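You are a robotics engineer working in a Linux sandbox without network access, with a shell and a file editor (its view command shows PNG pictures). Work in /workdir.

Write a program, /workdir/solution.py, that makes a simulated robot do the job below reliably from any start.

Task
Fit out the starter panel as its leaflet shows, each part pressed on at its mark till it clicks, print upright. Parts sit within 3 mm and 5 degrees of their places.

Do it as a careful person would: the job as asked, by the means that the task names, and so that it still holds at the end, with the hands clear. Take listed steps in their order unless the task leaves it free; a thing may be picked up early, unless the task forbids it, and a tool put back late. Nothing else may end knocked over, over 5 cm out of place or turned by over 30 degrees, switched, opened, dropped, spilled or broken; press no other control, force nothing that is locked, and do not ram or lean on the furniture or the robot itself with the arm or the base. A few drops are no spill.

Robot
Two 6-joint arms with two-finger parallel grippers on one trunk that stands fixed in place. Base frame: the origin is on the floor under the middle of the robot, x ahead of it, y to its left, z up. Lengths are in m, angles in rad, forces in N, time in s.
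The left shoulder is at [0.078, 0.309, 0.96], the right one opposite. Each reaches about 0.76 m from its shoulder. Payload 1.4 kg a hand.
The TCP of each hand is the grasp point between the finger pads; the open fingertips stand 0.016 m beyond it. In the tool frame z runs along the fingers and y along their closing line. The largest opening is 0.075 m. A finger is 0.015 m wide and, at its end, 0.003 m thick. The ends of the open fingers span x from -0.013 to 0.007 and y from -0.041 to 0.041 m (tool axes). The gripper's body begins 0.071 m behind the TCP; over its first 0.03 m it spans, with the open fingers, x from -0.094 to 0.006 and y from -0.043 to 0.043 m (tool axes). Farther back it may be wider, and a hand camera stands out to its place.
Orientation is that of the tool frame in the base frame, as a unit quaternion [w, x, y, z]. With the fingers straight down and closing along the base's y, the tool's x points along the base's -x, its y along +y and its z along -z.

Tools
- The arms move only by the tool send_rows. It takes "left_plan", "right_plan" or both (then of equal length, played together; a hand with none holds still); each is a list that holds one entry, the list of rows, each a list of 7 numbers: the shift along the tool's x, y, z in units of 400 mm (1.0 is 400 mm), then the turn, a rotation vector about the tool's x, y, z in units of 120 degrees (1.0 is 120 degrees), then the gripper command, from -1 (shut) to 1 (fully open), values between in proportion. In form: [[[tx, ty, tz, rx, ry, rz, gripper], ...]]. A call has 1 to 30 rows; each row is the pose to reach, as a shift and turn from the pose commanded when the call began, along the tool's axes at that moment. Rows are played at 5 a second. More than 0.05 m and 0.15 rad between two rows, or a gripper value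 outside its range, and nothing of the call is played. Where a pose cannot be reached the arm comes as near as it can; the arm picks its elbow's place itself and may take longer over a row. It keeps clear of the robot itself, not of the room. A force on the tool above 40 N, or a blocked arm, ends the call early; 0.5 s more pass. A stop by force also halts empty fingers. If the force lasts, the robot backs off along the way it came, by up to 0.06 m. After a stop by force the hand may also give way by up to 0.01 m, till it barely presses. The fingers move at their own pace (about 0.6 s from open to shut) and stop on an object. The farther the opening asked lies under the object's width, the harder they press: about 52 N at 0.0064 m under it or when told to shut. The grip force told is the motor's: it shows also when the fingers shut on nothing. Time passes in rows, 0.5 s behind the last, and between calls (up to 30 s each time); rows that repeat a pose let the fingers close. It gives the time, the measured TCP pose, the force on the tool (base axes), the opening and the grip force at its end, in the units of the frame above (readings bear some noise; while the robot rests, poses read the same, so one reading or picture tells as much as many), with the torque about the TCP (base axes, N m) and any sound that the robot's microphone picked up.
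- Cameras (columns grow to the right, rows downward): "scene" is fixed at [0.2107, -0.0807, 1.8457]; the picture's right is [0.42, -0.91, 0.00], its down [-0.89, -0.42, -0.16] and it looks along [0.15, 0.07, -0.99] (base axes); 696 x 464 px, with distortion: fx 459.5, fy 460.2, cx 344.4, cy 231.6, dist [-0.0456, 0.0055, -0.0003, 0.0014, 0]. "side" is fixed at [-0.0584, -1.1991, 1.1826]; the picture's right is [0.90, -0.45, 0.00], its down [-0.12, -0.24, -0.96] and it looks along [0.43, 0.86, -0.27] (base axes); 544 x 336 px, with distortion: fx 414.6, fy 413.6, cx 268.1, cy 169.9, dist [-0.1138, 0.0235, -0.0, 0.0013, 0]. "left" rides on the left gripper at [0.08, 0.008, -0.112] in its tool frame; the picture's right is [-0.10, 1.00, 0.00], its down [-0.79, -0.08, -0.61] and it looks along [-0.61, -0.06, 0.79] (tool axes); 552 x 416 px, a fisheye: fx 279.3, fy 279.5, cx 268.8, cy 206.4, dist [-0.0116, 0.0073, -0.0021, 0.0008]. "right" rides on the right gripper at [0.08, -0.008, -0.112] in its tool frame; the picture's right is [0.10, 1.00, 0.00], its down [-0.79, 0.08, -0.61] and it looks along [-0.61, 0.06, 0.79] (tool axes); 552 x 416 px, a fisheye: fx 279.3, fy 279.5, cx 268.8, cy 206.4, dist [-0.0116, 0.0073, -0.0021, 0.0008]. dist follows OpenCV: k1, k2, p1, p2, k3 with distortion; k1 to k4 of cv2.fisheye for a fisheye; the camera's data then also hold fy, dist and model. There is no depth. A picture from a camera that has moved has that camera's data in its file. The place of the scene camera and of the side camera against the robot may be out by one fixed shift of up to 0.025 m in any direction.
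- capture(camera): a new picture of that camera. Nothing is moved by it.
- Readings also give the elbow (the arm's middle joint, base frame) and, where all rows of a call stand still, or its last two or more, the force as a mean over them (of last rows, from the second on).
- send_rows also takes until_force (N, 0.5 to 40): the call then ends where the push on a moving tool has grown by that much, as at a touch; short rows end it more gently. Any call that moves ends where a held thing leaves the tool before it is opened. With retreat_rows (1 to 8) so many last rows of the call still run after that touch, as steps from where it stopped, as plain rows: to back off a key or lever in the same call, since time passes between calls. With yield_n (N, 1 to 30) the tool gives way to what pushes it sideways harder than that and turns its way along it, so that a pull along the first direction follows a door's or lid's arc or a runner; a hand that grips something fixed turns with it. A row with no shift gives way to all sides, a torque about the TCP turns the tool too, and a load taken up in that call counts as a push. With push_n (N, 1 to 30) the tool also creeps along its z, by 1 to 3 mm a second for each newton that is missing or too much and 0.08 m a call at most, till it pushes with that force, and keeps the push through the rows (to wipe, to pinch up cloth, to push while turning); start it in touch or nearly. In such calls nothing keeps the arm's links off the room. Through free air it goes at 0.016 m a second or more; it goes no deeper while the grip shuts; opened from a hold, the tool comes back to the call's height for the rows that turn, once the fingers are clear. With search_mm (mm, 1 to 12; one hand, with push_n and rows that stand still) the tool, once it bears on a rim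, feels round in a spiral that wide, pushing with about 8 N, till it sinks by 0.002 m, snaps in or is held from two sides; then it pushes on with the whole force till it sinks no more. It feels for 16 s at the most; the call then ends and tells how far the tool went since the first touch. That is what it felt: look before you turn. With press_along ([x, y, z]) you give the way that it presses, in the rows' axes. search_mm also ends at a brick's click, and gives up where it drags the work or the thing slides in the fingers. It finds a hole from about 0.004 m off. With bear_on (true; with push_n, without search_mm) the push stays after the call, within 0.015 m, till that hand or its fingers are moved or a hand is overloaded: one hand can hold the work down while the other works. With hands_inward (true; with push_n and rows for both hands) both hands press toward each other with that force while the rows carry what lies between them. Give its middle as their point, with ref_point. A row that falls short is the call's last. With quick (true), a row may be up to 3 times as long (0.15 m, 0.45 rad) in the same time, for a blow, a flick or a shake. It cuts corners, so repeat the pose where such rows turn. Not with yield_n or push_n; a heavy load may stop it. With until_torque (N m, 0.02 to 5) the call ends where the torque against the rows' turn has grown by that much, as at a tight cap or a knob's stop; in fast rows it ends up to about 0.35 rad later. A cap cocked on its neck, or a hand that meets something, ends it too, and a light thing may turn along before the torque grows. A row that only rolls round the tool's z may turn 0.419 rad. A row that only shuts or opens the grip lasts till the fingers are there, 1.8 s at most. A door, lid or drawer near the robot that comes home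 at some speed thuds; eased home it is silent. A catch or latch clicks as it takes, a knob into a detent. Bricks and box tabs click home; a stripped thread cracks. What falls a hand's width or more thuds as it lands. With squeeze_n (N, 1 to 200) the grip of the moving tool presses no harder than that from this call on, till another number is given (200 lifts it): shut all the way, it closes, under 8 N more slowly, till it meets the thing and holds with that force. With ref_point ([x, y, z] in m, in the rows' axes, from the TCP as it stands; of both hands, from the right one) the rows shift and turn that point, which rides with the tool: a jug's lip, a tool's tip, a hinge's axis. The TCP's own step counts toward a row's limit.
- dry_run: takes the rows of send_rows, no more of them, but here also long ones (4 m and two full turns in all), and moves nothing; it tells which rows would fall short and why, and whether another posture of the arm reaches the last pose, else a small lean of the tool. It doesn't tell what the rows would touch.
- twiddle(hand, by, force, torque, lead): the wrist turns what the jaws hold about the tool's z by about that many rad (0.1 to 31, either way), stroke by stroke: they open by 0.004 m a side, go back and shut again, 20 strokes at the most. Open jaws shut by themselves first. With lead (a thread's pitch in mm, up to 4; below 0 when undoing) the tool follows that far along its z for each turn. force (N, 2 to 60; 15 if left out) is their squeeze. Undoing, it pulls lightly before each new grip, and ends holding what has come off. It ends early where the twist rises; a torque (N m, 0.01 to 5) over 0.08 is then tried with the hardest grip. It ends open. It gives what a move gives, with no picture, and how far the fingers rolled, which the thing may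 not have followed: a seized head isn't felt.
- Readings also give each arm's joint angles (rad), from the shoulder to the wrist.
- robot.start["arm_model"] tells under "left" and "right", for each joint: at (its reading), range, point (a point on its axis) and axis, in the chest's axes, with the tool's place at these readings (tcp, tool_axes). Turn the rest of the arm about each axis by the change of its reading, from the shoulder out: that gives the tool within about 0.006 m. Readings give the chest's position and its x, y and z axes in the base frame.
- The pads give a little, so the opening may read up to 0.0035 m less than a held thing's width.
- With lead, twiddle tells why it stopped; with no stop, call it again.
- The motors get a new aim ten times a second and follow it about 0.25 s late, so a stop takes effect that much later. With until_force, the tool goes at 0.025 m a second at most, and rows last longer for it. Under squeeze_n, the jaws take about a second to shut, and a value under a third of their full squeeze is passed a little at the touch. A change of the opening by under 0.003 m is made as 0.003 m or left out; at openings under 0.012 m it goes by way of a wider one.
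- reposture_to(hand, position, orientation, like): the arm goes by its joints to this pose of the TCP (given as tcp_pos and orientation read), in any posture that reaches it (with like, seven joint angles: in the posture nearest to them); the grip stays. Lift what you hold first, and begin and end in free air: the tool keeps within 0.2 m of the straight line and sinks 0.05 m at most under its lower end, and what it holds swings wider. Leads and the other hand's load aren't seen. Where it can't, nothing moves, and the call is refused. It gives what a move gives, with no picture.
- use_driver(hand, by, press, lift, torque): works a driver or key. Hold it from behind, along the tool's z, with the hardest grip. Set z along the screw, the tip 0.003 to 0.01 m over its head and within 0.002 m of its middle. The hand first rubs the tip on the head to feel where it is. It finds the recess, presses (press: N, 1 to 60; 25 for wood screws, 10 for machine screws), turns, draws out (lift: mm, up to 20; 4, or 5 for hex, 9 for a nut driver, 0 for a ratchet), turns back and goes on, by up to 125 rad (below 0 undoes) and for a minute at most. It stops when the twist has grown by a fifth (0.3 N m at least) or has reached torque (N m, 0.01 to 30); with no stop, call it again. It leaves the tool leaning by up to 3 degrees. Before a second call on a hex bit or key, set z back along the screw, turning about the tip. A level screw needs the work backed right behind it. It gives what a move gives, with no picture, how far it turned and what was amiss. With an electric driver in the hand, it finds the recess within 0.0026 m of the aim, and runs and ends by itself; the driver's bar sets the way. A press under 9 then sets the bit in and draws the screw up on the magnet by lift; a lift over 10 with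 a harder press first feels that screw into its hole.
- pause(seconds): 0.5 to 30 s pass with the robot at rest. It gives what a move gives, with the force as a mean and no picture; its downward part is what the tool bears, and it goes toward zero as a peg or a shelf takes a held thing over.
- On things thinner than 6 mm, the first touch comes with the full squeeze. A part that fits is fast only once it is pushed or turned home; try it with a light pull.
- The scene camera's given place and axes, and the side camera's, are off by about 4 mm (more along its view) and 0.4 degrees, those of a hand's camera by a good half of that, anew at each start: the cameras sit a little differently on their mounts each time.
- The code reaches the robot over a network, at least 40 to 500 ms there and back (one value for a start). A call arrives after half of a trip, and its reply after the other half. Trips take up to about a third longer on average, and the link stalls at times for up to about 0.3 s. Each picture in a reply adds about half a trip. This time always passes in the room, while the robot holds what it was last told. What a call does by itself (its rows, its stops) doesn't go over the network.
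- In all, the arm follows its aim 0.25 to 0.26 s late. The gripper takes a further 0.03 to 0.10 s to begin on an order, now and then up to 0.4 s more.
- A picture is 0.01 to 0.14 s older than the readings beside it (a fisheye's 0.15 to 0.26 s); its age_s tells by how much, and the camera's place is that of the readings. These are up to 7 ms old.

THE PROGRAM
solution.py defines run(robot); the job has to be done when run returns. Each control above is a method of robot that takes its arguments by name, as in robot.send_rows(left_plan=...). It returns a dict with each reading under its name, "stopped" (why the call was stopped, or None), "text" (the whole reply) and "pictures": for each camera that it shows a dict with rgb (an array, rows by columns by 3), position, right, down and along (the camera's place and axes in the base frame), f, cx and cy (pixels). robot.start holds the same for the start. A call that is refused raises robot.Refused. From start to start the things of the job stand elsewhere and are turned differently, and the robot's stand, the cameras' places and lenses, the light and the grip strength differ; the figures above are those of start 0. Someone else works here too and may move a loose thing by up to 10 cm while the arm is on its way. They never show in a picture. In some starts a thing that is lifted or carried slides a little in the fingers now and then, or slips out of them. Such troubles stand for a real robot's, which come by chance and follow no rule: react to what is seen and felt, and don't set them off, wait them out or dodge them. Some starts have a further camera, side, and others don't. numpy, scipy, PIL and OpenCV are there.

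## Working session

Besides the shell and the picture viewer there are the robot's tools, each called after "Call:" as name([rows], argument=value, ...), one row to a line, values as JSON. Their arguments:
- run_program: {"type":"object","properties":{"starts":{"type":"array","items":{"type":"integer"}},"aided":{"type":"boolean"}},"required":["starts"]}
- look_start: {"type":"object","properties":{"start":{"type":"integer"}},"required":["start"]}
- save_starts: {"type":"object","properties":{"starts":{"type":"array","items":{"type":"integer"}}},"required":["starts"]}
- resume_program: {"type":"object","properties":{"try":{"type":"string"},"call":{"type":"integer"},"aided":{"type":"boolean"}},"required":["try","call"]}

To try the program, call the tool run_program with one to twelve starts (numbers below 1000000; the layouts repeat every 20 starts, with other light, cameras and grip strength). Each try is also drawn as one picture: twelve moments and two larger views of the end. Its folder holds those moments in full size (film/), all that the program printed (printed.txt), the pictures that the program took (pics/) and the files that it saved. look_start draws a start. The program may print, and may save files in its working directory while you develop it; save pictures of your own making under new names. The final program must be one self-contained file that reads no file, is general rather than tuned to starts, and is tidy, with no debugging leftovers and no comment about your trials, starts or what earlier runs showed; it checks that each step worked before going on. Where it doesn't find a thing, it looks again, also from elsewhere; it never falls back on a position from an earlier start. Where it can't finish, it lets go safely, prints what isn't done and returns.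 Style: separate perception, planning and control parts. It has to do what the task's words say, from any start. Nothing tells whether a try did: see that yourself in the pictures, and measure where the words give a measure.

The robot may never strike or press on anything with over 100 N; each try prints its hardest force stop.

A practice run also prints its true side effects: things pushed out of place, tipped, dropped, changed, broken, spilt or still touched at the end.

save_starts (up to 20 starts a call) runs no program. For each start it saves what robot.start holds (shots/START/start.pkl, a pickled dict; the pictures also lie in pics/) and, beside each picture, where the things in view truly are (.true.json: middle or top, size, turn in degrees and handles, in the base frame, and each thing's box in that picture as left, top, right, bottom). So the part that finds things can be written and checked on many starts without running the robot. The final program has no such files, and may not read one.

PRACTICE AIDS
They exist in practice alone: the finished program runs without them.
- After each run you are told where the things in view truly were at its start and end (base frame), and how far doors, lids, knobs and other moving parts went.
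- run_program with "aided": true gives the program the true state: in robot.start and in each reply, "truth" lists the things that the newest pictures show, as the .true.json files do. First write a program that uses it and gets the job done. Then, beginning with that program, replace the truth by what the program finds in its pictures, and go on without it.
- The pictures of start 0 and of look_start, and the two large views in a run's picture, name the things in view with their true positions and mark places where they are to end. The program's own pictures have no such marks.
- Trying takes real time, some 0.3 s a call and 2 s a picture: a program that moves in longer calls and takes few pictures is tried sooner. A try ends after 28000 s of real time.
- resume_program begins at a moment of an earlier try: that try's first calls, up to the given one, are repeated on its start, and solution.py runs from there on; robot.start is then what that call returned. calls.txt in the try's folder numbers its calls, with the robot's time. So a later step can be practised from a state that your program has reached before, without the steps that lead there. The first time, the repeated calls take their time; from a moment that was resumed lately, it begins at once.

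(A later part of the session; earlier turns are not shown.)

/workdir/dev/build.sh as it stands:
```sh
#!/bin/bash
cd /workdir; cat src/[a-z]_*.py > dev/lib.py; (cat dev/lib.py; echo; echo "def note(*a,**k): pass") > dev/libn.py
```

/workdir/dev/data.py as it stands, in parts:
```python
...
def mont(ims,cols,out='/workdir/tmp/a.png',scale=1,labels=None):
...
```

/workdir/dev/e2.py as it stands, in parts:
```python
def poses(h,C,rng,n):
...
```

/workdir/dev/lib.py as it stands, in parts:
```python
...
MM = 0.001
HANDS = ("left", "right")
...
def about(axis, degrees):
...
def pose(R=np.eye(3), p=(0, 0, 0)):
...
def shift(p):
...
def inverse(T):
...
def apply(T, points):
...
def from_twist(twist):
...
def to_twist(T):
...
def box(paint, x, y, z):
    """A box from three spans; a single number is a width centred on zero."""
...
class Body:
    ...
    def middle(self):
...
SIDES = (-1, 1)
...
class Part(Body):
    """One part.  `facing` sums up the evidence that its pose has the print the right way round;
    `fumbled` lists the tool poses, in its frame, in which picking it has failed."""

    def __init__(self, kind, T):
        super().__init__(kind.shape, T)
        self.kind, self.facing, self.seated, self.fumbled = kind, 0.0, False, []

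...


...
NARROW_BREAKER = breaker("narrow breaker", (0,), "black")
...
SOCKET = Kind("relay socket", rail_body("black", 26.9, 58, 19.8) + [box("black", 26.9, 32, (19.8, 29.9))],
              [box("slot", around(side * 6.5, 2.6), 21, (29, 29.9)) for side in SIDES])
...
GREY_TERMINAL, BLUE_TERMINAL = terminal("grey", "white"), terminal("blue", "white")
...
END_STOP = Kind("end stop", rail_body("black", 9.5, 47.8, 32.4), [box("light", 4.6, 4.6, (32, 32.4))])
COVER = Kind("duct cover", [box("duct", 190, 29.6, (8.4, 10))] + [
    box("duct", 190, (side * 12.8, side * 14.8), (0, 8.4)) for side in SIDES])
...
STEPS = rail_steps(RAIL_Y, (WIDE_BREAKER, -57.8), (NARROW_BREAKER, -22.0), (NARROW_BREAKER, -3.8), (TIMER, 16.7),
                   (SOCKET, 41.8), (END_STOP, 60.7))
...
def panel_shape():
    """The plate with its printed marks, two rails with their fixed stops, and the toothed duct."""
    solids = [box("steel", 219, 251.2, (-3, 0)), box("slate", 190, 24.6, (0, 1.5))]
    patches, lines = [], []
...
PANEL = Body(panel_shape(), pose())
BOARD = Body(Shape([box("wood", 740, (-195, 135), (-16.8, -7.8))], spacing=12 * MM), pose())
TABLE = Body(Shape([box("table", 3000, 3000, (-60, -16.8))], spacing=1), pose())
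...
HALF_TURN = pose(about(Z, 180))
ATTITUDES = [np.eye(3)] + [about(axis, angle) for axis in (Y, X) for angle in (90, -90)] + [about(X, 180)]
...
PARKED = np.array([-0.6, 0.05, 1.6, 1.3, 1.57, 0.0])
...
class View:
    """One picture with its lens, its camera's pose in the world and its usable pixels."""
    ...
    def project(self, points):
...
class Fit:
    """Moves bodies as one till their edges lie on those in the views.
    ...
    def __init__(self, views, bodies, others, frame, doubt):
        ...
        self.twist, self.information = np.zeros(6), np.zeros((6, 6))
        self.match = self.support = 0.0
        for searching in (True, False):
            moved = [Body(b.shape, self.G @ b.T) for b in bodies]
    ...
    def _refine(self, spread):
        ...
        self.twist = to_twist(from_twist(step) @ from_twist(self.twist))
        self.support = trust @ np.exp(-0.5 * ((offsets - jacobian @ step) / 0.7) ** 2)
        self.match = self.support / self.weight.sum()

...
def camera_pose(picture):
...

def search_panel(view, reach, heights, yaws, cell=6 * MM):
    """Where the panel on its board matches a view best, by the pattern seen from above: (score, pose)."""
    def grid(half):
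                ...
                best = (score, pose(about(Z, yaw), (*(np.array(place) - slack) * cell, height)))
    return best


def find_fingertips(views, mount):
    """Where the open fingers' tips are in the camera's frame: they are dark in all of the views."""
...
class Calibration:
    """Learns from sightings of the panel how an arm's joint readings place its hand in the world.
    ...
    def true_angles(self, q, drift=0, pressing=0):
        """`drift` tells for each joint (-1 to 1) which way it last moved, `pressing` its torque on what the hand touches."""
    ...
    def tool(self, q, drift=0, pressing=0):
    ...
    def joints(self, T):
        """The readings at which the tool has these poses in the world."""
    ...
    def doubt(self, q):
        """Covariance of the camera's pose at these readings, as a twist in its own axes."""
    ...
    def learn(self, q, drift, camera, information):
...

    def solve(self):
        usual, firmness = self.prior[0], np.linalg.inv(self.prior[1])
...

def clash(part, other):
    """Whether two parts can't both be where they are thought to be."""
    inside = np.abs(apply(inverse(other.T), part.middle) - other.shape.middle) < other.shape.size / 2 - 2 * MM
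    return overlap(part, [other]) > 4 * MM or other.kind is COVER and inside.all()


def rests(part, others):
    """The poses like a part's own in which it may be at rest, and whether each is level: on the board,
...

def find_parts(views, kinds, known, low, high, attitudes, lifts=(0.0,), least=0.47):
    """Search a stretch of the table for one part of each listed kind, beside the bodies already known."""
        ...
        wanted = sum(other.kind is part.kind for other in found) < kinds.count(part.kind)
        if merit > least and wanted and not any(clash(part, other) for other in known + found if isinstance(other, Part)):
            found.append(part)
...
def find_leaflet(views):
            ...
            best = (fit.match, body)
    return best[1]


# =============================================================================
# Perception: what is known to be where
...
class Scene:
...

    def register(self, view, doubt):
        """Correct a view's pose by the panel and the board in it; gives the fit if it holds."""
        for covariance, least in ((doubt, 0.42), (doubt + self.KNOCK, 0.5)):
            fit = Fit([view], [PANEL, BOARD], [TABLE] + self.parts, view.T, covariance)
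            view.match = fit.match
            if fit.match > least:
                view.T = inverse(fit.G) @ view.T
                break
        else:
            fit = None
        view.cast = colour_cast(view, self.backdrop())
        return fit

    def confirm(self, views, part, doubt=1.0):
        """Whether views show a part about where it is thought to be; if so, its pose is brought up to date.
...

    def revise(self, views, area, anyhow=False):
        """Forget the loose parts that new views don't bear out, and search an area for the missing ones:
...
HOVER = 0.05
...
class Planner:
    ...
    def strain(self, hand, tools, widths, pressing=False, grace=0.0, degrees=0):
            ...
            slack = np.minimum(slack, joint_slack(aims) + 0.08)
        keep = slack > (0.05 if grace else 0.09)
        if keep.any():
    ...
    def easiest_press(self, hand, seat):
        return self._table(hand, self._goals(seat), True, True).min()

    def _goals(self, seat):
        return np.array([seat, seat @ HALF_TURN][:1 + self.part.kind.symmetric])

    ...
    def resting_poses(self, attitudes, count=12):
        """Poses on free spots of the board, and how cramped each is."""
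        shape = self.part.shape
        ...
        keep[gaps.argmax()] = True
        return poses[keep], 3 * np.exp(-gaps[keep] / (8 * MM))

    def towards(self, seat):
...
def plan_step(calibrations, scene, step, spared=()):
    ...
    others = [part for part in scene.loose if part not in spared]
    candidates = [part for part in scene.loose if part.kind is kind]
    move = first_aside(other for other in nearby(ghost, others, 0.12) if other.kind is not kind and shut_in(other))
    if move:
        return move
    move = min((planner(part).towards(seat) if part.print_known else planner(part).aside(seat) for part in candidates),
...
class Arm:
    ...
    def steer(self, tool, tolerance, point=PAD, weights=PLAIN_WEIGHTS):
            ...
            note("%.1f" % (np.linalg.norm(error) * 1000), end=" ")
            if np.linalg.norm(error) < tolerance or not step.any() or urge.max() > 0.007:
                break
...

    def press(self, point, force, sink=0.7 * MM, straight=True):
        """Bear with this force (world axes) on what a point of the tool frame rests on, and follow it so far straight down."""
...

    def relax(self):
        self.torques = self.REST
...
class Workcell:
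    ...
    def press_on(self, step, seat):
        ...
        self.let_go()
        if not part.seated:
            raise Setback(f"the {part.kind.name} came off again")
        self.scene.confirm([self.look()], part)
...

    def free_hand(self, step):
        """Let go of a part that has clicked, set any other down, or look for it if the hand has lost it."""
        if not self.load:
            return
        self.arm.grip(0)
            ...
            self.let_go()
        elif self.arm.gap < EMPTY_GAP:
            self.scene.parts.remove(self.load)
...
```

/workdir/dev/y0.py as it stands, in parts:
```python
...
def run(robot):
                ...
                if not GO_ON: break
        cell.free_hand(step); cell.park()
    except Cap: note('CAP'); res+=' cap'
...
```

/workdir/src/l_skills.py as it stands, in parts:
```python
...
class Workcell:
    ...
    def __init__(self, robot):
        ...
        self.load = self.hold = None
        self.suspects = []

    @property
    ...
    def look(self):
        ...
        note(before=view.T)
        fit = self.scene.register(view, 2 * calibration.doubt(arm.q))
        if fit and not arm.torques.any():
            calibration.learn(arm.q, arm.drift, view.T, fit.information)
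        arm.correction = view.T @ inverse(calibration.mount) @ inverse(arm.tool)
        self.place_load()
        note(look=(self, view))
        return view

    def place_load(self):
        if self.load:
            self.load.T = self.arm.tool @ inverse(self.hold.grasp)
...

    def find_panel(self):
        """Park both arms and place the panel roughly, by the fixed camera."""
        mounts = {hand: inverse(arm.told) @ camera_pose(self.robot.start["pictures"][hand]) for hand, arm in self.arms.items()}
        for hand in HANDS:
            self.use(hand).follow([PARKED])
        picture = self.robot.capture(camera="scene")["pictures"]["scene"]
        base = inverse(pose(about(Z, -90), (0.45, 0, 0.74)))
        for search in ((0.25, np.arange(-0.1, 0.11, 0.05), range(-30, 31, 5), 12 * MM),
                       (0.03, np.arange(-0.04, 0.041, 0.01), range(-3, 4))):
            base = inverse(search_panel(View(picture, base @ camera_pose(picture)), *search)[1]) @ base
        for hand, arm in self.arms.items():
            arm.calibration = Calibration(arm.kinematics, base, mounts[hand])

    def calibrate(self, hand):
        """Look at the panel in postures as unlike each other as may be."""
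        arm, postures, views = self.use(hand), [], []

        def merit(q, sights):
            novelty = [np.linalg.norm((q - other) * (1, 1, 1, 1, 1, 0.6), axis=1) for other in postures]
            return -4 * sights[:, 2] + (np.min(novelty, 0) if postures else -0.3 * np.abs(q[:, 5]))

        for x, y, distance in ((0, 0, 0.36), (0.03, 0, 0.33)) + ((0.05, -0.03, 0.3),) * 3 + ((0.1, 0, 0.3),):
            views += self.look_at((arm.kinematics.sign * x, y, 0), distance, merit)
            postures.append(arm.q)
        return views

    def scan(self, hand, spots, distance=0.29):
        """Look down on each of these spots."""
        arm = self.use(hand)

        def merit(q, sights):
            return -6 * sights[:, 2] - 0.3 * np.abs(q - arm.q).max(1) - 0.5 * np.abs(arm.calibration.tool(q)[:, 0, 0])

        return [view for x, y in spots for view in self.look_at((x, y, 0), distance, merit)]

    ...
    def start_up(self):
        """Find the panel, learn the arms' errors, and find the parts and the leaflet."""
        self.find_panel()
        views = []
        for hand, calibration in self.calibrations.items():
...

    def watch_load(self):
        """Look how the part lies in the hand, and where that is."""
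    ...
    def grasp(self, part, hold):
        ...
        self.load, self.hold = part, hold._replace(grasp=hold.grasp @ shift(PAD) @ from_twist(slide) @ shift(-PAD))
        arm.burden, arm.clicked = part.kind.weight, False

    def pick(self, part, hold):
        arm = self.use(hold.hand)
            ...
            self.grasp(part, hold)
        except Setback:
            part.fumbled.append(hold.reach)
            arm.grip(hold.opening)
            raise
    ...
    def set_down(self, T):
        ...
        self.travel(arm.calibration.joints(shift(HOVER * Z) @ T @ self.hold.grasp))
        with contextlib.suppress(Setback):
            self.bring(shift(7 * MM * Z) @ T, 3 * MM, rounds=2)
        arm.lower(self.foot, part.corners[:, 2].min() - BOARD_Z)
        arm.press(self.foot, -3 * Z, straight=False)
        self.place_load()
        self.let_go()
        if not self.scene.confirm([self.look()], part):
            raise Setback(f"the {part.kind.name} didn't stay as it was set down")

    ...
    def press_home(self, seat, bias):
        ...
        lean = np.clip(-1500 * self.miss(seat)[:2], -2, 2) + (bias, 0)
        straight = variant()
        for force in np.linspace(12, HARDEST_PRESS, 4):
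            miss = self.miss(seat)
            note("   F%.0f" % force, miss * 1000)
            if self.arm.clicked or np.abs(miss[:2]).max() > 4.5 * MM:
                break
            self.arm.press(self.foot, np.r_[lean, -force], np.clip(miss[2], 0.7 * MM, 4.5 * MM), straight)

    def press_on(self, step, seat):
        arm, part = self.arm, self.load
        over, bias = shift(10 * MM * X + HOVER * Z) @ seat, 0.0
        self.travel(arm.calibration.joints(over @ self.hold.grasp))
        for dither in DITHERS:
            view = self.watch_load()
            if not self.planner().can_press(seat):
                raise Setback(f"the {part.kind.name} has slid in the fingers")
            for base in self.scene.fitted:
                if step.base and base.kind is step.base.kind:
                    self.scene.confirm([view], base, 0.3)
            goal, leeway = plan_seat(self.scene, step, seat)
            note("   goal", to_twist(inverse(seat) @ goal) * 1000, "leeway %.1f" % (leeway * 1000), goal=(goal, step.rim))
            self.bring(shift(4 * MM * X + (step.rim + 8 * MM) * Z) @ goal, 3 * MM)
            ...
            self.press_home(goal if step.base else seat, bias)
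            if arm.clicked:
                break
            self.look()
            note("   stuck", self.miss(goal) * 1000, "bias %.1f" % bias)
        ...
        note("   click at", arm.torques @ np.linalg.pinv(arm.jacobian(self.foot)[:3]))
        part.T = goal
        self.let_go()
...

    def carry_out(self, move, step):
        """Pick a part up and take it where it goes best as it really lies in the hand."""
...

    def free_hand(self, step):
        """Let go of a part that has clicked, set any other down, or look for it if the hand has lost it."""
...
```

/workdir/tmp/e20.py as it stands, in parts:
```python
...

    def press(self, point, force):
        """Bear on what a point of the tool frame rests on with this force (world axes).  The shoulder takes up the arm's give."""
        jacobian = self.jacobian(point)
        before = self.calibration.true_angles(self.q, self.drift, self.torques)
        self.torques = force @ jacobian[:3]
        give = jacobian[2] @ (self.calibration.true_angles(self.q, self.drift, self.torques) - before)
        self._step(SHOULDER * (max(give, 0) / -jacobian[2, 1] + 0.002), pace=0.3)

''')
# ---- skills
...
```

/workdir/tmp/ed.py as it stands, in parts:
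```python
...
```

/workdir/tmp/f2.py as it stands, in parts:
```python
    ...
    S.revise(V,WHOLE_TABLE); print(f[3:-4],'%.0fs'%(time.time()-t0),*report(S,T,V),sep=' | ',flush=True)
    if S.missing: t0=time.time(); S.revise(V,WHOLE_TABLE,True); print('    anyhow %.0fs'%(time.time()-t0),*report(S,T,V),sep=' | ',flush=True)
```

```bash
cd /workdir/tmp; cat > f7.py <<'E'
from lg import *
import glob
np.set_printoptions(precision=0)
ims=[];lab=[]
for f in sorted(glob.glob('su/*.pkl'))[int(sys.argv[1])::2]:
    L,T=pickle.load(open(f,'rb')); V=[view(l) for l in L]; S=Scene(); S.leaflet=find_leaflet(V); S.revise(V,WHOLE_TABLE,True); t0=time.time()
    pickle.dump((cals(L[-1]),S.leaflet.T,[(p.kind.name,p.T) for p in S.parts]),open('g_%s.pkl'%f.split('start')[1][:-4],'wb'))
    o=[]
    for k in (GREY_TERMINAL,END_STOP,NARROW_BREAKER,SOCKET):
        for p in find_parts(V,[k],S.backdrop()+[S.leaflet],*WHOLE_TABLE,lambda k:ATTITUDES,(0,.008,.015,.038),.2):
            o.append('%s %.2f %s'%(k.name[:4],verify(V,p,S.backdrop(),.4),p.middle*1000))
    print(f[3:-4],'%.0fs'%(time.time()-t0),*o,'facing',min(p.facing for p in S.parts if not p.kind.symmetric),sep=' | ',flush=True)
E
(python f7.py 0 > f2a.txt &  python f7.py 1 > f2b.txt; wait); cat f2a.txt f2b.txt
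cat > f8.py <<'E'
from lg import *
import glob
ims=[];lab=[]
for a in sys.argv[1:]:
    n,k=a.split(':'); L,T=pickle.load(open(glob.glob(f'su/*start{n}.pkl')[0],'rb')); V=[view(l) for l in L]; S=Scene(); S.parts=[Part(KIND[k],T) for k,T in pickle.load(open(f'g_{n}.pkl','rb'))[2]]
    p=[p for p in S.parts if p.kind.name.startswith(k)][0]; oth=nearby(p,S.backdrop(p))
    for v in best_views(V,p,4):
        u=v.project(p.middle).astype(int); ims.append(overlay(v,[p],oth,(u[0]-50,u[1]-50,100,100),2)); lab.append('%s %.2f %.2f'%(n,Fit([v],[p],oth,shift(p.middle),np.full(6,1e-4)).match,paint_match([v],p,oth)))
mont(ims,8,labels=lab)
E
python f8.py 20:over 48:orange 49:orange 53:orange 51:green 53:contact\ 
```

```text
013_start20 | 51s | grey 0.33 [-59.  70.  -2.] | end  0.46 [-91. -73.   8.] | narr 0.22 [192. 143.  20.] | rela 0.31 [195. 178.  12.] | facing | 1.99954999151186
014_start41 | 44s | grey 0.41 [  83. -103.   -2.] | end  0.25 [-181.  264.    7.] | narr 0.39 [70. 85.  1.] | rela 0.25 [ -41. -259.   12.] | facing | 3.4582232212905284
014_start44 | 47s | grey 0.25 [-146.  246.    8.] | end  0.25 [-252. -200.   16.] | narr 0.40 [-42.  85.   1.] | rela 0.19 [-175. -209.   12.] | facing | 0.3722901951929841
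014_start46 | 47s | grey 0.46 [  84. -104.   -2.] | end  0.32 [-92. -72.   8.] | narr 0.26 [287. 238.  20.] | rela 0.19 [303. 217.  -3.] | facing | 0.6579475009700988
015_start48 | 47s | grey 0.37 [  84. -110.   -2.] | end  0.26 [394. 116.   7.] | narr 0.20 [276. 201.  20.] | rela 0.08 [306. 229.  12.] | facing | 0.24670219107359198
015_start50 | 49s | grey 0.26 [-207.  267.    4.] | end  0.29 [-219.  265.    7.] | narr 0.22 [-201.  252.   20.] | rela 0.30 [-388.  -65.   28.] | facing | 0.34603396253910723
015_start52 | 46s | grey 0.41 [-13. -21.  14.] | end  0.56 [-289.  135.   53.] | narr 0.17 [-165.  244.   23.] | rela 0.41 [-300.  134.   58.] | facing | 0.5694427814208771
013_start4 | 43s | grey 0.33 [ 83. 104.  -2.] | end  0.36 [-98. -71.   8.] | narr 0.19 [-284. -139.   29.] | rela 0.27 [-388.  -69.   -2.] | facing | 0.5226770826851395
014_start42 | 47s | grey 0.36 [  83. -110.   -2.] | end  0.29 [-470. -213.   -1.] | narr 0.34 [67. 85.  1.] | rela 0.25 [-226.  240.   12.] | facing | 1.857799200492149
014_start45 | 45s | grey 0.17 [-154.  250.    4.] | end  0.22 [-165.  232.    7.] | narr 0.19 [-153.  243.   23.] | rela 0.18 [-160.  276.   12.] | facing | 2.084730581755947
014_start47 | 46s | grey 0.48 [  84. -103.   -1.] | end  0.29 [-99. -73.   9.] | narr 0.27 [214. 195.  20.] | rela 0.28 [143. 191.  -2.] | facing | 0.6028549137416386
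015_start49 | 50s | grey 0.51 [  24. -100.   -2.] | end  0.25 [-256.  248.    7.] | narr 0.48 [26. 41. 29.] | rela 0.19 [-267.  250.   12.] | facing | 0.1864216108530946
015_start51 | 46s | grey 0.30 [-280.  271.    8.] | end  0.31 [-291.  267.    7.] | narr 0.20 [-274.  249.   23.] | rela 0.24 [ 356. -140.   21.] | facing | 2.4318283848143256
015_start53 | 45s | grey 0.23 [-108.  258.    4.] | end  0.45 [-129.  221.    7.] | narr 0.36 [-70.  84.   1.] | rela 0.30 [-127.  248.   -3.] | facing | 0.5609661316311283
```

View /workdir/tmp/a.png

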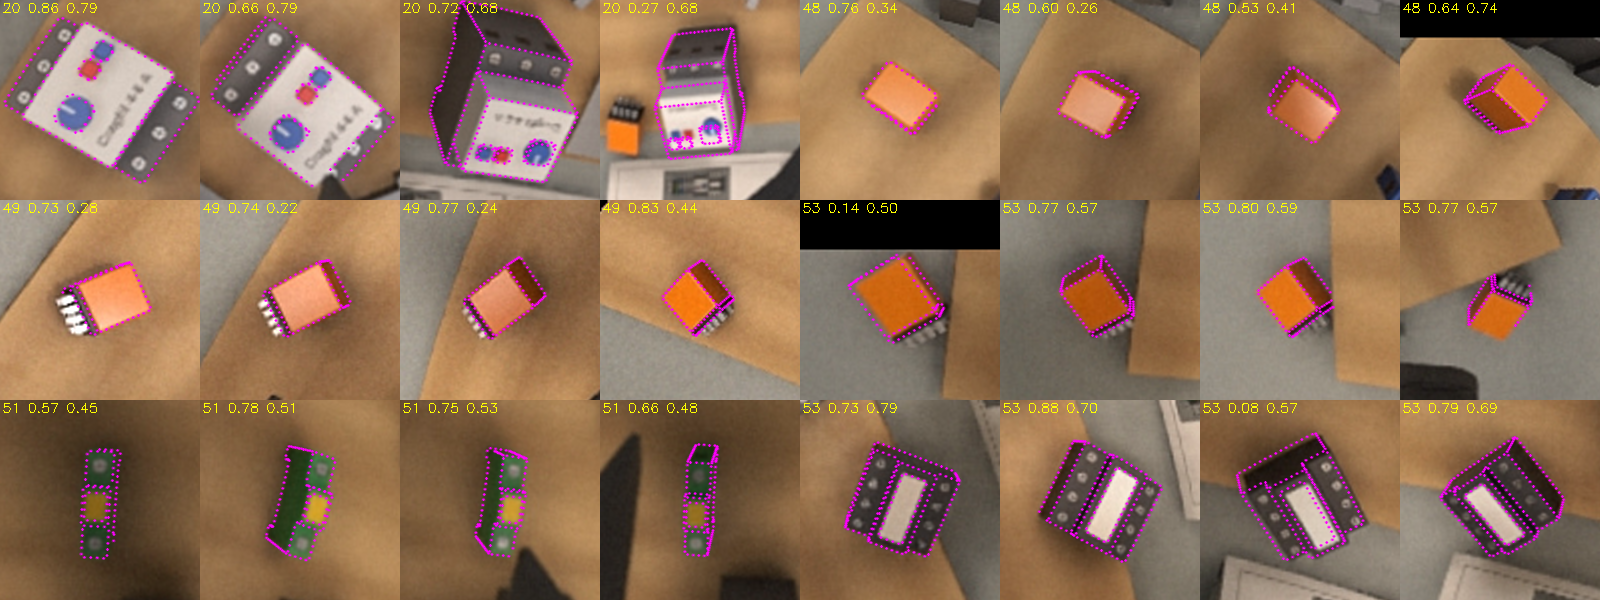

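```bash
cd /workdir/tmp; cat > x.py <<'E'
from ed import *
sub('c_','''box("steel", 219, 251.2, (-3, 0)), box("slate", 190, 24.6, (0, 1.5))]''','''box("steel", 219, 251.2, (-3, 0)), box("unknown", 207, 239, (-30, -0.5)), box("slate", 190, 24.6, (0, 1.5))]''')
between('g_f','def clash','def rests','''def clash(part, other):
    """Whether a part can't be where it seems to be, because another body is there."""
    inside = np.abs(apply(inverse(other.T), part.middle) - other.shape.middle) < other.shape.size / 2 - 2 * MM
    return overlap(part, [other]) > 3.5 * MM or other.shape is COVER.shape and inside.all()


''')
sub('g_f','for other in known + found if isinstance(other, Part)):','for other in known + found):')
sub('g_f','attitudes, lifts=(0.0,), least=0.47):','least, attitudes, lifts=(0.0,)):')
between('g_s','    def revise',None,'''    def revise(self, views, area, least=0.58):
        """Forget the loose parts that new views don't bear out, and search an area for the missing ones: first as
        parts are laid out, then as they may have fallen, for which the views have to bear them out that well."""
        for part in self.loose:
            if sum(self.plain_in(view, part) for view in views) >= 2 and not self.confirm(views, part):
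                self.parts.remove(part)
        for search in [(min(least, 0.47), usual_attitudes)] * 2 + [(least, lambda kind: ATTITUDES, (0, 0.008, 0.015, 0.038))]:
            if self.missing:
                self.parts += find_parts(views, self.missing, self.backdrop() + [self.leaflet] * bool(self.leaflet), *area, *search)

    def leave_behind(self, change):
        """The board has moved, so that all that isn't on it seems to have moved by this change."""
        for body in self.loose + [self.leaflet] * bool(self.leaflet):
            if overhang(body.middle).max() > 0:
                body.T = change @ body.T
''')
between('g_s','    def register','    def confirm','''    def register(self, view, doubt):
        """Correct a view's pose by the panel and the board in it; gives the fit, and whether it holds."""
        for covariance, least in ((doubt, 0.42), (doubt + self.KNOCK, 0.52)):
            fit = Fit([view], [PANEL, BOARD], [TABLE] + self.parts, view.T, covariance)
            view.match = fit.match
            if fit.match > least:
                view.T = inverse(fit.G) @ view.T
                break
        view.cast = colour_cast(view, self.backdrop())
        return fit, fit.match > least

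''')
sub('e_','''        self.match = self.support = 0.0
''','''        self.match, self.weight = 0.0, np.zeros(0)
''')
sub('e_','''        self.support = trust @ np.exp(-0.5 * ((offsets - jacobian @ step) / 0.7) ** 2)
        self.match = self.support / self.weight.sum()''','''        self.match = trust @ np.exp(-0.5 * ((offsets - jacobian @ step) / 0.7) ** 2) / self.weight.sum()''')
sub('f_','''    def solve(self):''','''    def relocate(self, base):
        """Start anew from this rough place of the robot in the world."""
        self.first_base, self.base = inverse(from_twist(self.values[:6])) @ base, base
        self.loosen(6 * MM)

    def solve(self):''')
sub('tmp/f2.py','''    if S.missing: t0=time.time(); S.revise(V,WHOLE_TABLE,True);''','''    if S.missing: t0=time.time(); S.revise(V,WHOLE_TABLE,.47);''')
sub('tmp/f7.py','WHOLE_TABLE,True','WHOLE_TABLE'); sub('tmp/f7.py','lambda k:ATTITUDES,(0,.008,.015,.038),.2','.2,lambda k:ATTITUDES,(0,.008,.015,.038)')
E
python x.py; cd ..; bash dev/build.sh; cd tmp; (python f7.py 0 > f2a.txt &  python f2.py > f2b.txt; wait); cat f2a.txt f2b.txt
```

```text
013_start20 | 47s | grey 0.41 [-51. -25.  26.] | end  0.31 [-130.  194.    7.] | narr 0.22 [192. 143.  20.] | rela 0.31 [195. 178.  12.] | facing | 1.99954999151186
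014_start41 | 41s | grey 0.23 [ 85. 106.   3.] | end  0.25 [-181.  264.    7.] | narr 0.28 [-168.  252.   23.] | rela 0.25 [ -41. -259.   12.] | facing | 3.4582232212905284
014_start44 | 44s | grey 0.25 [-146.  246.    8.] | end  0.25 [-252. -200.   16.] | narr 0.21 [-143.  258.   20.] | rela 0.19 [-175. -209.   12.] | facing | 0.3722901951929841
014_start46 | 44s | grey 0.23 [299. 196.   8.] | end  0.31 [-337.  -54.   43.] | narr 0.26 [287. 238.  20.] | rela 0.19 [303. 217.  -3.] | facing | 0.6579475009700988
015_start48 | 44s | grey 0.33 [ 87. 105.  15.] | end  0.26 [394. 116.   7.] | narr 0.20 [276. 201.  20.] | rela 0.08 [306. 229.  12.] | facing | 0.24670219107359198
015_start50 | 40s | grey 0.26 [-207.  267.    4.] | end  0.29 [-219.  265.    7.] | narr 0.22 [-201.  252.   20.] | rela 0.30 [-388.  -65.   28.] | facing | 0.34603396253910723
015_start52 | 40s | grey 0.34 [160. 190.   4.] | end  0.56 [-289.  135.   53.] | narr 0.17 [-165.  244.   23.] | rela 0.41 [-300.  134.   58.] | facing | 0.5694427814208771
013_start20 | 13s | off overload relay e1 t0/0 m0.54
013_start4 | 12s
014_start41 | 11s
014_start42 | 12s
014_start44 | 12s
014_start45 | 12s
014_start46 | 13s
014_start47 | 12s
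015_start48 | 13s | off orange relay e1 t0/0 m0.49
015_start49 | 12s | off orange relay e0 t89/90 m0.54
015_start50 | 11s
015_start51 | 17s | off green terminal e1 t0/0 m0.56
015_start52 | 13s | off green terminal e1 t0/0 m0.56
015_start53 | 12s | off orange relay e1 t90/90 m0.51 | off contact block e1 t0/0 m0.56
```

```bash
cd /workdir/tmp; python e1.py 014_start41 014_start44 014_start46 014_start47 015_start49 015_start50 015_start52 015_start53; mkdir -p /tmp/oldlib; (cat ../old/src_015/[a-z]_*.py; echo; echo "def note(*a,**k): pass") > /tmp/oldlib/libn.py; cat > e2o.py <<'E'
import os,sys; os.environ['OPENBLAS_NUM_THREADS']='1'; sys.path.insert(0,'/tmp/oldlib'); import libn
exec(open('e2.py').read())
E
(python e2o.py C old & python e2.py C new; wait); python e3.py C old new -v
cat > f9.py <<'E'
from lg import *
L,T=pickle.load(open('su/015_start52.pkl','rb')); V=[view(l) for l in L]; C,lf,P=pickle.load(open('g_52.pkl','rb')); S=Scene(); S.parts=[Part(KIND[k],T) for k,T in P]; S.leaflet=Body(LEAFLET,lf)
p=find_parts(V,[END_STOP],S.backdrop()+[S.leaflet],*WHOLE_TABLE,.2,lambda k:ATTITUDES,(0,.008,.015,.038))[0]
mont([overlay(v,[p],S.backdrop(),None,2) for v in best_views(V,p,4)],4)
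E
python f9.py
```

```text
667 375
blue terminal  n 48 before 1.10 0.89 | old 1.12 0.49 bad  0 m 0.75/0.62 no 0 | new 1.13 0.60 bad  0 m 0.77/0.62 no 0
contact block  n 12 before 0.87 0.31 | old 1.08 0.32 bad  0 m 0.78/0.71 no 0 | new 1.19 0.52 bad  0 m 0.80/0.75 no 0
contactor      n 15 before 0.89 0.62 | old 0.74 0.30 bad  0 m 0.80/0.73 no 0 | new 0.80 0.37 bad  0 m 0.81/0.72 no 0
end stop       n110 before 1.20 0.71 | old 1.40 0.31 bad  4 m 0.78/0.64 no 0 | new 1.33 0.42 bad  3 m 0.79/0.66 no 0
green terminal n 54 before 1.25 0.65 | old 1.67 0.31 bad  4 m 0.71/0.60 no 0 | new 1.61 0.95 bad  5 m 0.75/0.65 no 0
grey terminal  n161 before 1.62 1.81 | old 1.44 1.45 bad  5 m 0.73/0.58 no 4 | new 1.36 1.45 bad  3 m 0.73/0.59 no 4
narrow breaker n 24 before 0.75 0.49 | old 0.79 0.30 bad  0 m 0.72/0.62 no 0 | new 0.79 0.26 bad  0 m 0.72/0.60 no 0
orange relay   n 32 before 2.25 0.87 | old 1.80 0.62 bad  5 m 0.73/0.58 no 0 | new 1.84 0.88 bad  5 m 0.74/0.61 no 0
overload relay n 69 before 1.28 0.56 | old 0.84 0.28 bad  0 m 0.77/0.65 no 0 | new 0.84 0.33 bad  0 m 0.77/0.66 no 0
relay socket   n 30 before 1.61 0.36 | old 1.21 0.44 bad  1 m 0.75/0.62 no 0 | new 1.29 0.50 bad  1 m 0.76/0.64 no 0
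timer          n 86 before 1.94 0.90 | old 1.28 0.59 bad  1 m 0.77/0.64 no 0 | new 1.32 0.60 bad  1 m 0.78/0.65 no 0
wide breaker   n 24 before 0.93 0.57 | old 0.69 0.36 bad  0 m 0.79/0.69 no 0 | new 0.70 0.33 bad  0 m 0.79/0.66 no 0
               n665 before 1.48 1.09 | old 1.31 0.80 bad 20 m 0.75/0.61 no 4 | new 1.29 0.87 bad 18 m 0.76/0.63 no 4
4 41 276 timer  [-0.1  0.2 -0.8] 1 > [-0.2 -1.  -1.3] 4 m0.80
4 41 539 grey termi  [ 2.8 -0.8 -0. ] -0 > [ 3.4 -1.6  0.4] 0 m0.67
4 44 371 end stop  [-3.5  0.3  0.1] 0 > [-3.5  0.6  0.6] 0 m0.62
4 44 533 grey termi S [-0.6  0.   0.3] 0 > [-0.6  0.   0.3] 0 m0.00
4 44 755 green term  [-3.3  0.5 -0.1] -0 > [-5.1  0.9  0.3] -0 m0.75
4 47 714 grey termi S [-0.4  0.   0.3] -1 > [-0.4  0.   0.3] -1 m0.00
4 47 739 grey termi  [-1.4  0.4 -0.1] -0 > [-3.4  1.  -0.2] -0 m0.84
4 47 836 grey termi  [ 0.4 -7.2 -7. ] -18 > [ 0.4 -7.2 -7. ] -18 m0.38
4 47 931 green term  [-2.7  0.4 -0.3] -0 > [-3.4  0.8  0.2] -0 m0.78
5 49 439 grey termi S [-0.4  0.   0.3] -1 > [-0.4  0.   0.3] -1 m0.00
5 49 724 green term  [-2.7  0.5  0. ] -0 > [-4.   0.4  0.3] 0 m0.71
5 52 185 end stop  [ 0.1 -0.1 -0.1] 0 > [-3.6  0.2 -0.3] -0 m0.72
5 52 187 end stop  [-3.6  0.2 -0.3] -0 > [-4.7  0.3  0.3] -0 m0.78
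```

View /workdir/tmp/a.png

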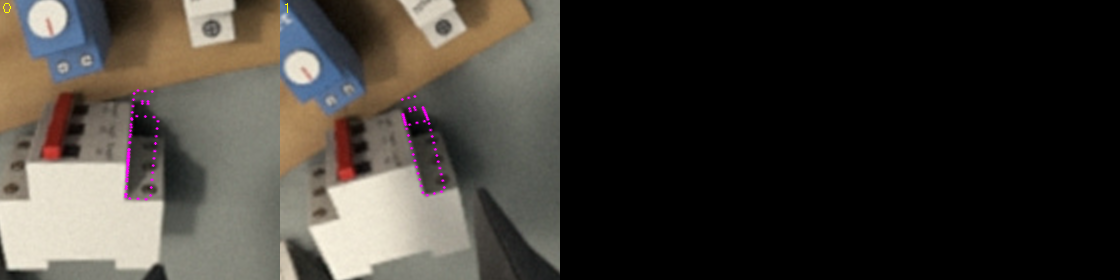

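```bash
cd /workdir/tmp; cat > x.py <<'E'
from ed import *
# kit
sub('c_','''    """One part.  `facing` sums up the evidence that its pose has the print the right way round;
    `fumbled` lists the tool poses, in its frame, in which picking it has failed."""''','''    """One part.  `facing` sums up the evidence that its pose has the print the right way round, `fumbled` lists
    the tool poses (in its frame) of holds that came to nothing, and `visited` the poses it has been taken from."""''')
sub('c_','self.kind, self.facing, self.seated, self.fumbled = kind, 0.0, False, []','self.kind, self.facing, self.seated, self.fumbled, self.visited = kind, 0.0, False, [], []')
# planner
sub('i_','(0.05 if grace else 0.09)','(0.03 if grace else 0.09)')
sub('i_','''        """Poses on free spots of the board, and how cramped each is."""''','''        """Poses on free spots of the board, and their costs for being cramped or for having been tried."""''')
sub('i_','''        return poses[keep], 3 * np.exp(-gaps[keep] / (8 * MM))
''','''        costs = 3 * np.exp(-gaps / (8 * MM))
        for T in self.part.visited:
            for twin in self._twins(T):
                costs += 4 * (np.abs(points - apply(twin, shape.edge_points[::3])).max((1, 2)) < 0.02)
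        return poses[keep], costs[keep]
''')
sub('i_','''    def _goals(self, seat):
        return np.array([seat, seat @ HALF_TURN][:1 + self.part.kind.symmetric])''','''    def _twins(self, T):
        """The poses in which the part looks the same as in this one."""
        return np.array([T, T @ HALF_TURN][:1 + self.part.kind.symmetric])''')
sub('i_','self._goals(','self._twins(',0)
# arm
between('k_','    def press(self','    def relax','''    def press(self, point, force):
        """Bear with this force (world axes) on what a point of the tool frame rests on."""
        jacobian = self.jacobian(point)
        before = self.calibration.true_angles(self.q, self.drift, self.torques)
        self.torques = force @ jacobian[:3]
        give = self.calibration.true_angles(self.q, self.drift, self.torques) - before
        self._step(SHOULDER * (max(jacobian[2] @ give, 0) / -jacobian[2, 1] + 0.002), pace=0.3)

''')
sub('k_','if np.linalg.norm(error) < tolerance or not step.any() or urge.max() > 0.007:','if not tolerance < np.linalg.norm(error) < 15 * MM or not step.any() or urge.max() > 0.007:')
# skills
sub('l_','''        self.suspects = []
''','''        self.suspects, self.astray = [], False
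        self.stand, self.stand_offsets = inverse(pose(about(Z, -90), (0.45, 0, 0.74))), {}
        self.random = np.random.default_rng(0)
''')
sub('l_','''        fit = self.scene.register(view, 2 * calibration.doubt(arm.q))
        if fit and not arm.torques.any():
            calibration.learn(arm.q, arm.drift, view.T, fit.information)
''','''        fit, holds = self.scene.register(view, 2 * calibration.doubt(arm.q))
        if holds:
            calibration.learn(arm.q, arm.drift, view.T, fit.information)
''')
sub('l_','''        note(look=(self, view))
''','''        note(look=(self, view))
        if self.scene.parts and fit.weight.sum() > 60 and fit.match < 0.33:
            self.astray = True
            raise Setback("the panel isn't where it was")
''')
between('l_','    def find_panel','    def calibrate','''    def find_panel(self, *searches):
        """With the arms parked, place the robot roughly in the world, by the fixed camera."""
        picture = self.robot.capture(camera="scene")["pictures"]["scene"]
        for search in searches:
            self.stand = inverse(search_panel(View(picture, self.stand @ camera_pose(picture)), *search)) @ self.stand

    def find_panel_again(self):
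        """Find out how the board has been moved."""
        self.back_off()
        self.park()
        self.find_panel((0.15, [0], range(-30, 31, 4), 12 * MM), (0.03, [0], np.arange(-3, 3.1, 0.5), 4 * MM))
        self.scene.leave_behind(self.stand @ self.stand_offsets[self.arm.hand] @ inverse(self.arm.calibration.base))
        for hand, calibration in self.calibrations.items():
            note("  RELOCATE", to_twist(self.stand @ self.stand_offsets[hand] @ inverse(calibration.base)) * 1000)
            calibration.relocate(self.stand @ self.stand_offsets[hand])
        self.astray = False

''')
sub('l_','''        return [view for x, y in spots for view in self.look_at((x, y, 0), distance, merit)]''','''        spots = spots + self.random.uniform(-0.025, 0.025, np.shape(spots)) * bool(self.scene.parts)
        return [view for x, y in spots for view in self.look_at((x, y, 0), distance, merit)]''')
sub('l_','''"""Look down on each of these spots."""''','''"""Look down on each of these spots; after the first survey, never twice from the same place."""''')
between('l_','''        self.find_panel()
        views = []''','    def watch_load','''        mounts = {hand: inverse(arm.told) @ camera_pose(self.robot.start["pictures"][hand]) for hand, arm in self.arms.items()}
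        for hand in HANDS:
            self.use(hand).follow([PARKED])
        self.find_panel((0.25, np.arange(-0.1, 0.11, 0.05), range(-30, 31, 5), 12 * MM),
                        (0.03, np.arange(-0.04, 0.041, 0.01), range(-3, 4), 6 * MM))
        for hand, arm in self.arms.items():
            arm.calibration = Calibration(arm.kinematics, self.stand, mounts[hand])
        views = []
        for hand, calibration in self.calibrations.items():
            own = self.calibrate(hand) + self.scan_side(hand)
            calibration.fingertips = find_fingertips(own, calibration.mount)
            calibration.solve()
            self.stand_offsets[hand] = inverse(self.stand) @ calibration.base
            views += own
        self.scene.leaflet = find_leaflet(views)
        self.scene.revise(views, WHOLE_TABLE)

    def search(self, point, least=0.47):
        """Look anew at the surroundings of a point, and at the whole table if a part stays missing."""
        note("  SEARCH", point * 1000, [k.name for k in self.scene.missing])
        ring = np.array([(0, 0), (0.06, 0.06), (0.06, -0.06), (-0.06, -0.06), (-0.06, 0.06)])
        hand = self.arm.hand if abs(point[0]) < 0.08 else HANDS[int(point[0] > 0)]
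        views = self.scan(hand, point[:2] + ring, 0.27)
        self.scene.revise(views, point[:2] + np.outer(SIDES, (0.18, 0.18)))
        if self.scene.missing:
            views += self.scan(hand, 1.3 * ring + (0, -0.03)) + self.scan_side(hand) + self.scan_side(HANDS[hand == HANDS[0]])
            self.scene.revise(views, WHOLE_TABLE, least)

''')
sub('f_','def search_panel(view, reach, heights, yaws, cell=6 * MM):','def search_panel(view, reach, heights, yaws, cell):')
sub('f_','''"""Where the panel on its board matches a view best, by the pattern seen from above: (score, pose)."""''','''"""The pose at which the panel on its board matches a view best, by the pattern seen from above."""''')
sub('f_','''    return best


def find_fingertips''','''    return best[1]


def find_fingertips''')
sub('l_','''        except Setback:
            part.fumbled.append(hold.reach)
''','''        except Setback:
''')
sub('l_','''        arm.burden, arm.clicked = part.kind.weight, False
''','''        arm.burden, arm.clicked = part.kind.weight, False
        part.visited.append(part.T)
''')
sub('l_','''        with contextlib.suppress(Setback):
            self.bring(shift(7 * MM * Z) @ T, 3 * MM, rounds=2)
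''','''        try:
            self.bring(shift(7 * MM * Z) @ T, 3 * MM, rounds=2)
        except Setback:
            if self.miss(T)[2] > 18 * MM:
                part.visited.append(T)
                raise
''')
sub('l_','-3 * Z, straight=False)','-3 * Z)')
between('l_','        straight = variant()','    def press_on','''        for force in np.linspace(12, HARDEST_PRESS, 4):
            note("   F%.0f" % force, self.miss(seat) * 1000)
            if self.arm.clicked or np.abs(self.miss(seat)[:2]).max() > 6 * MM:
                break
            self.arm.press(self.foot, np.r_[lean, -force])
        if self.arm.clicked: note("   click at", self.arm.torques @ np.linalg.pinv(self.arm.jacobian(self.foot)[:3]))
        self.arm.relax()

    def holds_fast(self):
        """Pull at the held part, too lightly to lift the board; tells whether it stays down."""
        arm, start = self.arm, self.arm.tool
        for height in (15 * MM, 28 * MM):
            arm.follow([arm.joints(shift(height * Z) @ start)], 0.15)
            note("   pull %.0f rose %.1f" % (height * 1000, (arm.tool[2, 3] - start[2, 3]) * 1000))
            if arm.tool[2, 3] - start[2, 3] > 7 * MM:
                return False
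        arm.relax()
        return True

''')
between('l_','''            if arm.clicked:
                break
            self.look()''','        part.T = goal','''            if not arm.clicked:
                self.look()
                miss = self.miss(goal)[:3]
                note("   stuck", self.miss(goal) * 1000, "bias %.1f" % bias)
                arm.clicked = np.abs(miss).max() < 3 * MM and self.holds_fast()
            if arm.clicked:
                break
            if miss[2] < step.rim - 2.5 * MM:
                bias = np.clip(bias - 1500 * miss[0], -4, 2)
            arm.follow([arm.joints(over @ self.hold.grasp)], 0.35)
        else:
            raise Setback(f"the {part.kind.name} didn't click")
''')
between('l_','    def carry_out','    def free_hand','''    def carry_out(self, planned, step):
        """Pick a part up and take it where it goes best as it really lies in the hand."""
        part = planned.part
        self.allow_shift(0.7 * MM)
        self.pick(part, planned.hold)
        move = self.planner().towards(step.seat) if part.kind is step.kind and part.print_known else self.planner().aside(step.seat)
        note("   then", move.pressing, "%.1f" % move.cost, move.destination[:3, 3] * 1000, "z", (move.destination @ self.hold.grasp)[:3, 2])
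        if np.isinf(move.cost):
            raise Setback(f"the {part.kind.name} lies badly in the hand")
        if move.pressing:
            self.press_on(step, move.destination)
        else:
            self.set_down(move.destination)
            if planned.pressing:
                part.fumbled.append(planned.hold.reach)

''')
E
python x.py; grep -n "def do_step" -A60 ../src/l_skills.py | head -5
```

```text
378:def do_step(cell, step, attempts=12):
379-    """Fit one part of the leaflet; tells whether it is on."""
380-    scene, before = cell.scene, len(cell.scene.fitted)
381-    spared, doubtful = [], None
382-    for _ in range(attempts):
```

```bash
cd /workdir/tmp; cat > x.py <<'E'
from ed import *
between('l_','''        if not part.seated:
            raise Setback(f"the {part.kind.name} came off again")''','    def carry_out','''        self.check_seated(part)
        note("   SEATED", part.kind.name, to_twist(shift(-seat[:3, 3]) @ part.T @ pose(seat[:3, :3].T)) * 1000)

    def check_seated(self, part):
        """Look whether a part that has clicked has stayed on, from above if the hand hides it."""
        if part.seated and not self.scene.confirm([self.look()], part):
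            views = self.scan(self.arm.hand, part.middle[:2] + np.outer(SIDES, (0.04, 0.02)))
            part.seated = not any(self.scene.plain_in(view, part) for view in views) or self.scene.confirm(views, part)
        if not part.seated:
            raise Setback(f"the {part.kind.name} came off again")

''')
sub('l_','''    def free_hand(self, step):
        """Let go of a part that has clicked, set any other down, or look for it if the hand has lost it."""
        if not self.load:
''','''    def recover(self, step):
        """After a setback: let go of a part that has clicked, set any other down, or look for it if the hand has lost it."""
        if self.load and self.arm.clicked:
            self.let_go()
        if self.astray:
            self.find_panel_again()
        if not self.load:
''')
sub('l_','''        if self.arm.clicked:
            self.let_go()
        elif self.arm.gap < EMPTY_GAP:''','''        if self.arm.gap < EMPTY_GAP:''')
between('l_','def do_step',None,'''def do_step(cell, step, most_moves=24, most_dead_ends=3):
    """Fit one part of the leaflet; tells whether it is on."""
    scene, before = cell.scene, len(cell.scene.fitted)
    spared, doubtful, dead_ends = [], None, 0
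    for _ in range(most_moves):
        move = None
        try:
            cell.recover(step)
            if len(scene.fitted) > before or dead_ends > most_dead_ends:
                break
            if doubtful is not None:
                cell.search(doubtful, 0.5 - 0.03 * dead_ends)
                doubtful = None
            move = plan_step(cell.calibrations, scene, step, spared)
            if move:
                note(move=(step, move))
                spared.append(move.part)
                cell.carry_out(move, step)
            else:
                note("  DEAD END")
                doubtful = next((part.middle for part in scene.loose if part.kind is step.kind), np.zeros(3))
                spared, dead_ends = [], dead_ends + 1
        except Setback as setback:
            print(f"Fitting the {step.kind.name}: {setback}.")
            note("  SETBACK", setback, setback=1)
            cell.allow_shift(3 * MM)
            if move:
                move.part.fumbled.append(move.hold.reach)
                doubtful = None if cell.load else move.part.middle
    return len(scene.fitted) > before


def finish(cell, step):
    """Put down whatever is still in a hand, and take the hands clear."""
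    for _ in range(3):
        try:
            cell.recover(step)
            return cell.park()
        except Setback as setback:
            print(f"Clearing the hands: {setback}.")


def run(robot):
    cell, left = Workcell(robot), list(STEPS)
    try:
        cell.start_up()
    except Setback as setback:
        print(f"Looking over the table: {setback}.")
    else:
        while left and do_step(cell, left[0]):
            left.pop(0)
        finish(cell, (left or STEPS)[0])
    print("Not fitted: " + ", ".join(step.kind.name for step in left) if left else "The panel is fitted out.")
''')
sub('i_','''    candidates = [part for part in scene.loose if part.kind is kind]
''','''    candidates = [part for part in scene.loose if part.kind is kind]
    if not candidates:
        return None
''')
sub('dev/y0.py','cell.free_hand(step); cell.park()','finish(cell,step)')
E
python x.py; cd ..; bash dev/build.sh; cd tmp; cat > p10.py <<'E'
# closed-loop planner test with noise
from sv import *
import glob
def lean(T): return np.degrees(np.arccos(-T[2,2]))
seed=int(sys.argv[1]); SH=float(sys.argv[2])
for n in sys.argv[3:]:
    rng=np.random.default_rng(seed*100+int(n))
    C,lT,P=pickle.load(open((glob.glob(f'g_{n}.pkl')+[f'w_{n}.pkl'])[0],'rb')); S=Scene(); S.parts=[Part(KIND[k],T) for k,T in P]; S.leaflet=Body(LEAFLET,lT); t0=time.time(); out=[]; N=0
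    for p in S.parts: p.facing=5
    for si,step in enumerate(STEPS):
        kind,seat=step[:2]; o=''; sp=[]; dead=0
        if not any(p.kind is kind for p in S.loose): S.parts.append(Part(kind,seat)); S.parts[-1].seated=True; continue
        if rng.random()<SH:
            p=[p for p in S.loose if p.kind is kind][0]
            for _ in range(50):
                a=rng.uniform(0,6.28); q=copy.copy(p); q.T=shift(rng.uniform(.04,.1)*np.array([np.cos(a),np.sin(a),0])+p.middle)@pose(about(Z,rng.uniform(-30,30)))@shift(-p.middle)@p.T
                q.T=rests(q,[])[0][0]
                if overlap(q,S.obstacles(p))<-3*MM and q.middle[1]>-.215: p.T=q.T; o+=' (%d,%d)'%tuple(q.middle[:2]*1000); break
        for i in range(20):
            m=plan_step(C,S,step,sp)
            if not m:
                o+=' DEAD'; dead+=1; sp=[]; pickle.dump((C,lT,[(p.kind.name,p.T,p.seated) for p in S.parts],si),open(f'/tmp/dead_{seed}_{n}_{si}.pkl','wb'))
                if dead>1: part=[p for p in S.loose if p.kind is kind][0]; o+=' FAIL'; break
                continue
            part=m.part; sp.append(part); k=part.kind; part.visited.append(part.T); N+=1
            tool=part.T@m.hold.grasp; d=rng.normal(0,1,6)*(1.3*MM,0,1.3*MM,0,.015,0)
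            if rng.random()<.12: d[:3]+=tool[2,:3]*(1,0,1)*rng.uniform(3,8)*MM
            h=m.hold._replace(grasp=m.hold.grasp@shift(PAD)@from_twist(d)@shift(-PAD)); up='^' if part.T[2,2]>.8 else '_'; part.T=shift(HOVER*Z)@part.T
            pl=Planner(C,S.obstacles(part),part,h); m2=pl.towards(seat) if k is kind else pl.aside(seat); bad=''
            if np.isinf(m2.cost): m2=pl.aside(seat); bad='!'+'!'*int(np.isinf(m2.cost))
            if bad or m.pressing and not m2.pressing: part.fumbled.append(m.hold.reach); bad+='x'
            o+=' '+('' if k is kind else k.name[:2])+up+'%s%.0f'%(m.hold.hand[0].upper(),m.cost)+bad+('/%d'%lean(m2.destination@h.grasp))*m2.pressing
            if m2.pressing: break
            part.T=m2.destination; part.T=shift(part.middle+rng.normal(0,1.5*MM,3)*(1,1,0))@pose(about(Z,rng.normal(0,1.2)))@shift(-part.middle)@part.T
        else: o+=' FAIL'; part=[p for p in S.loose if p.kind is kind][0]
        part.T=seat; part.seated=True; out.append(o)
    print(n,'%.0fs %d moves'%(time.time()-t0,N),' |'.join(out),flush=True)
E
ls g_* w_* | tr '\n' ' '; (timeout 560 python p10.py 1 0 20 4 41 42 44 45 46 > f2a.txt & timeout 560 python p10.py 1 0 48 51 52 47 49 50 53 > f2b.txt; wait); cat f2a.txt f2b.txt
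```

```text
g_20.pkl g_4.pkl g_41.pkl g_42.pkl g_44.pkl g_45.pkl g_46.pkl g_47.pkl g_48.pkl g_49.pkl g_50.pkl g_51.pkl g_52.pkl g_53.pkl g_finding_half.py w_20.pkl w_21.pkl w_22.pkl w_23.pkl w_25.pkl w_27.pkl w_30.pkl w_32.pkl w_34.pkl w_37.pkl w_4.pkl w_41.pkl w_42.pkl w_44.pkl w_45.pkl w_46.pkl w_47.pkl 20 156s 38 moves  _L36 _L21 _R15 ^R7/29 | ^L18 ^R14 ^R7/22 | ^L12 ^R8/22 | ^L16 ^L16 ^R14 ^R6/23 | ^L18 ^R14 ^R5/7 | ^R6/7 | ^L4/0 | ^R5/21 | _R16/36 | _L18 ^L7/16 | _R19 _R15/38 | _R17 _R13 ^R5/8 | _R17 _R13 ^R5/8 | _R19 _R14 ^R5/0 | ^R5/6 | _R18 _R13 ^R5/15 | ^R11/22
4 126s 30 moves  ^L4/15 | ^L6/6 | ^L7/15 | _L17 _L14 ^L7/14 | _L17 ^R6/15 | _R17 ^R5/6 | ^L3/0 | ^R6/7 | ^R8 ^L5/0 | ^R9 ^L5/0 | _R18 _L14 ^L5/0 | _R18 _L14 ^L5/1 | _R17/44 | _R23 _R19/44 | ^R4/0 | _R15 _R12 ^R4/13 | ^L9/7
41 168s 34 moves  _L17 _R12 ^R5/20 | ^L8/16 | ^L9 ^R5/7 | _L16 ^R4/0 | ^R5/14 | ^R5/7 | ^L3/0 | ^R6/8 | _R18 _L14 ^L5/1 | _R19 _L14 ^L5/0 | _L20 _L14 ^L6/1 | _R12 ^R5/14 | _R17 _R13 ^R5/8 | _R24 _R18x ^R5/7 | ^R4/0 | _R14 _R11 ^R3/7 | ^L9/6
48 159s 31 moves  _L18 ^L4/8 | ^L6/6 | ^L7/15 | ^L7/13 | ^L8 ^R5/15 | _R19 _R14 ^R5/13 | en_L12 _R11 ^R3/0 | _R13 _L10 ^L3/1 | ^R8 ^L6/8 | _R17 _L13 ^L5/0 | _L17 ^L5/0 | ^R8 ^L5/0 | ^R8/29 | _L23 _R19/46 | ^R4/0 | ^R4/13 | ^L9/7
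51 173s 32 moves  _L16 ^L4/7 | ^L6/7 | ^L6/8 | _L12 ^L6/7 | ^L9x ^L10 ^L7/16 | ^R6/6 | ^L3/0 | ^R6/7 | _R18 _L14 ^L5/7 | _R17 _L14 ^L5/0 | _R16 ^R8 ^L5/0 | _R18 _L14 ^L5/1 | ^R8 ^L5/1 | _R23 _R19/45 | ^R4/1 | _R12 ^R4/16 | ^L9/7
52 86s 29 moves  _L15 ^L4/6 | ^L7/14 | ^L7/16 | ^L8/15 | ^L12 ^R7/23 | _R19 _R15 ^R5/14 | ^L3/0 | _R13 ^R6/8 | ^R8 ^L5/0 | ^R8 ^L5/1 | _R18 _L14 ^L5/0 | ^R8 ^L5/0 | ^R9 ^L5/7 | _R19/45 | ^R4/6 | _R13 ^R5/24 | ^L9/7
```

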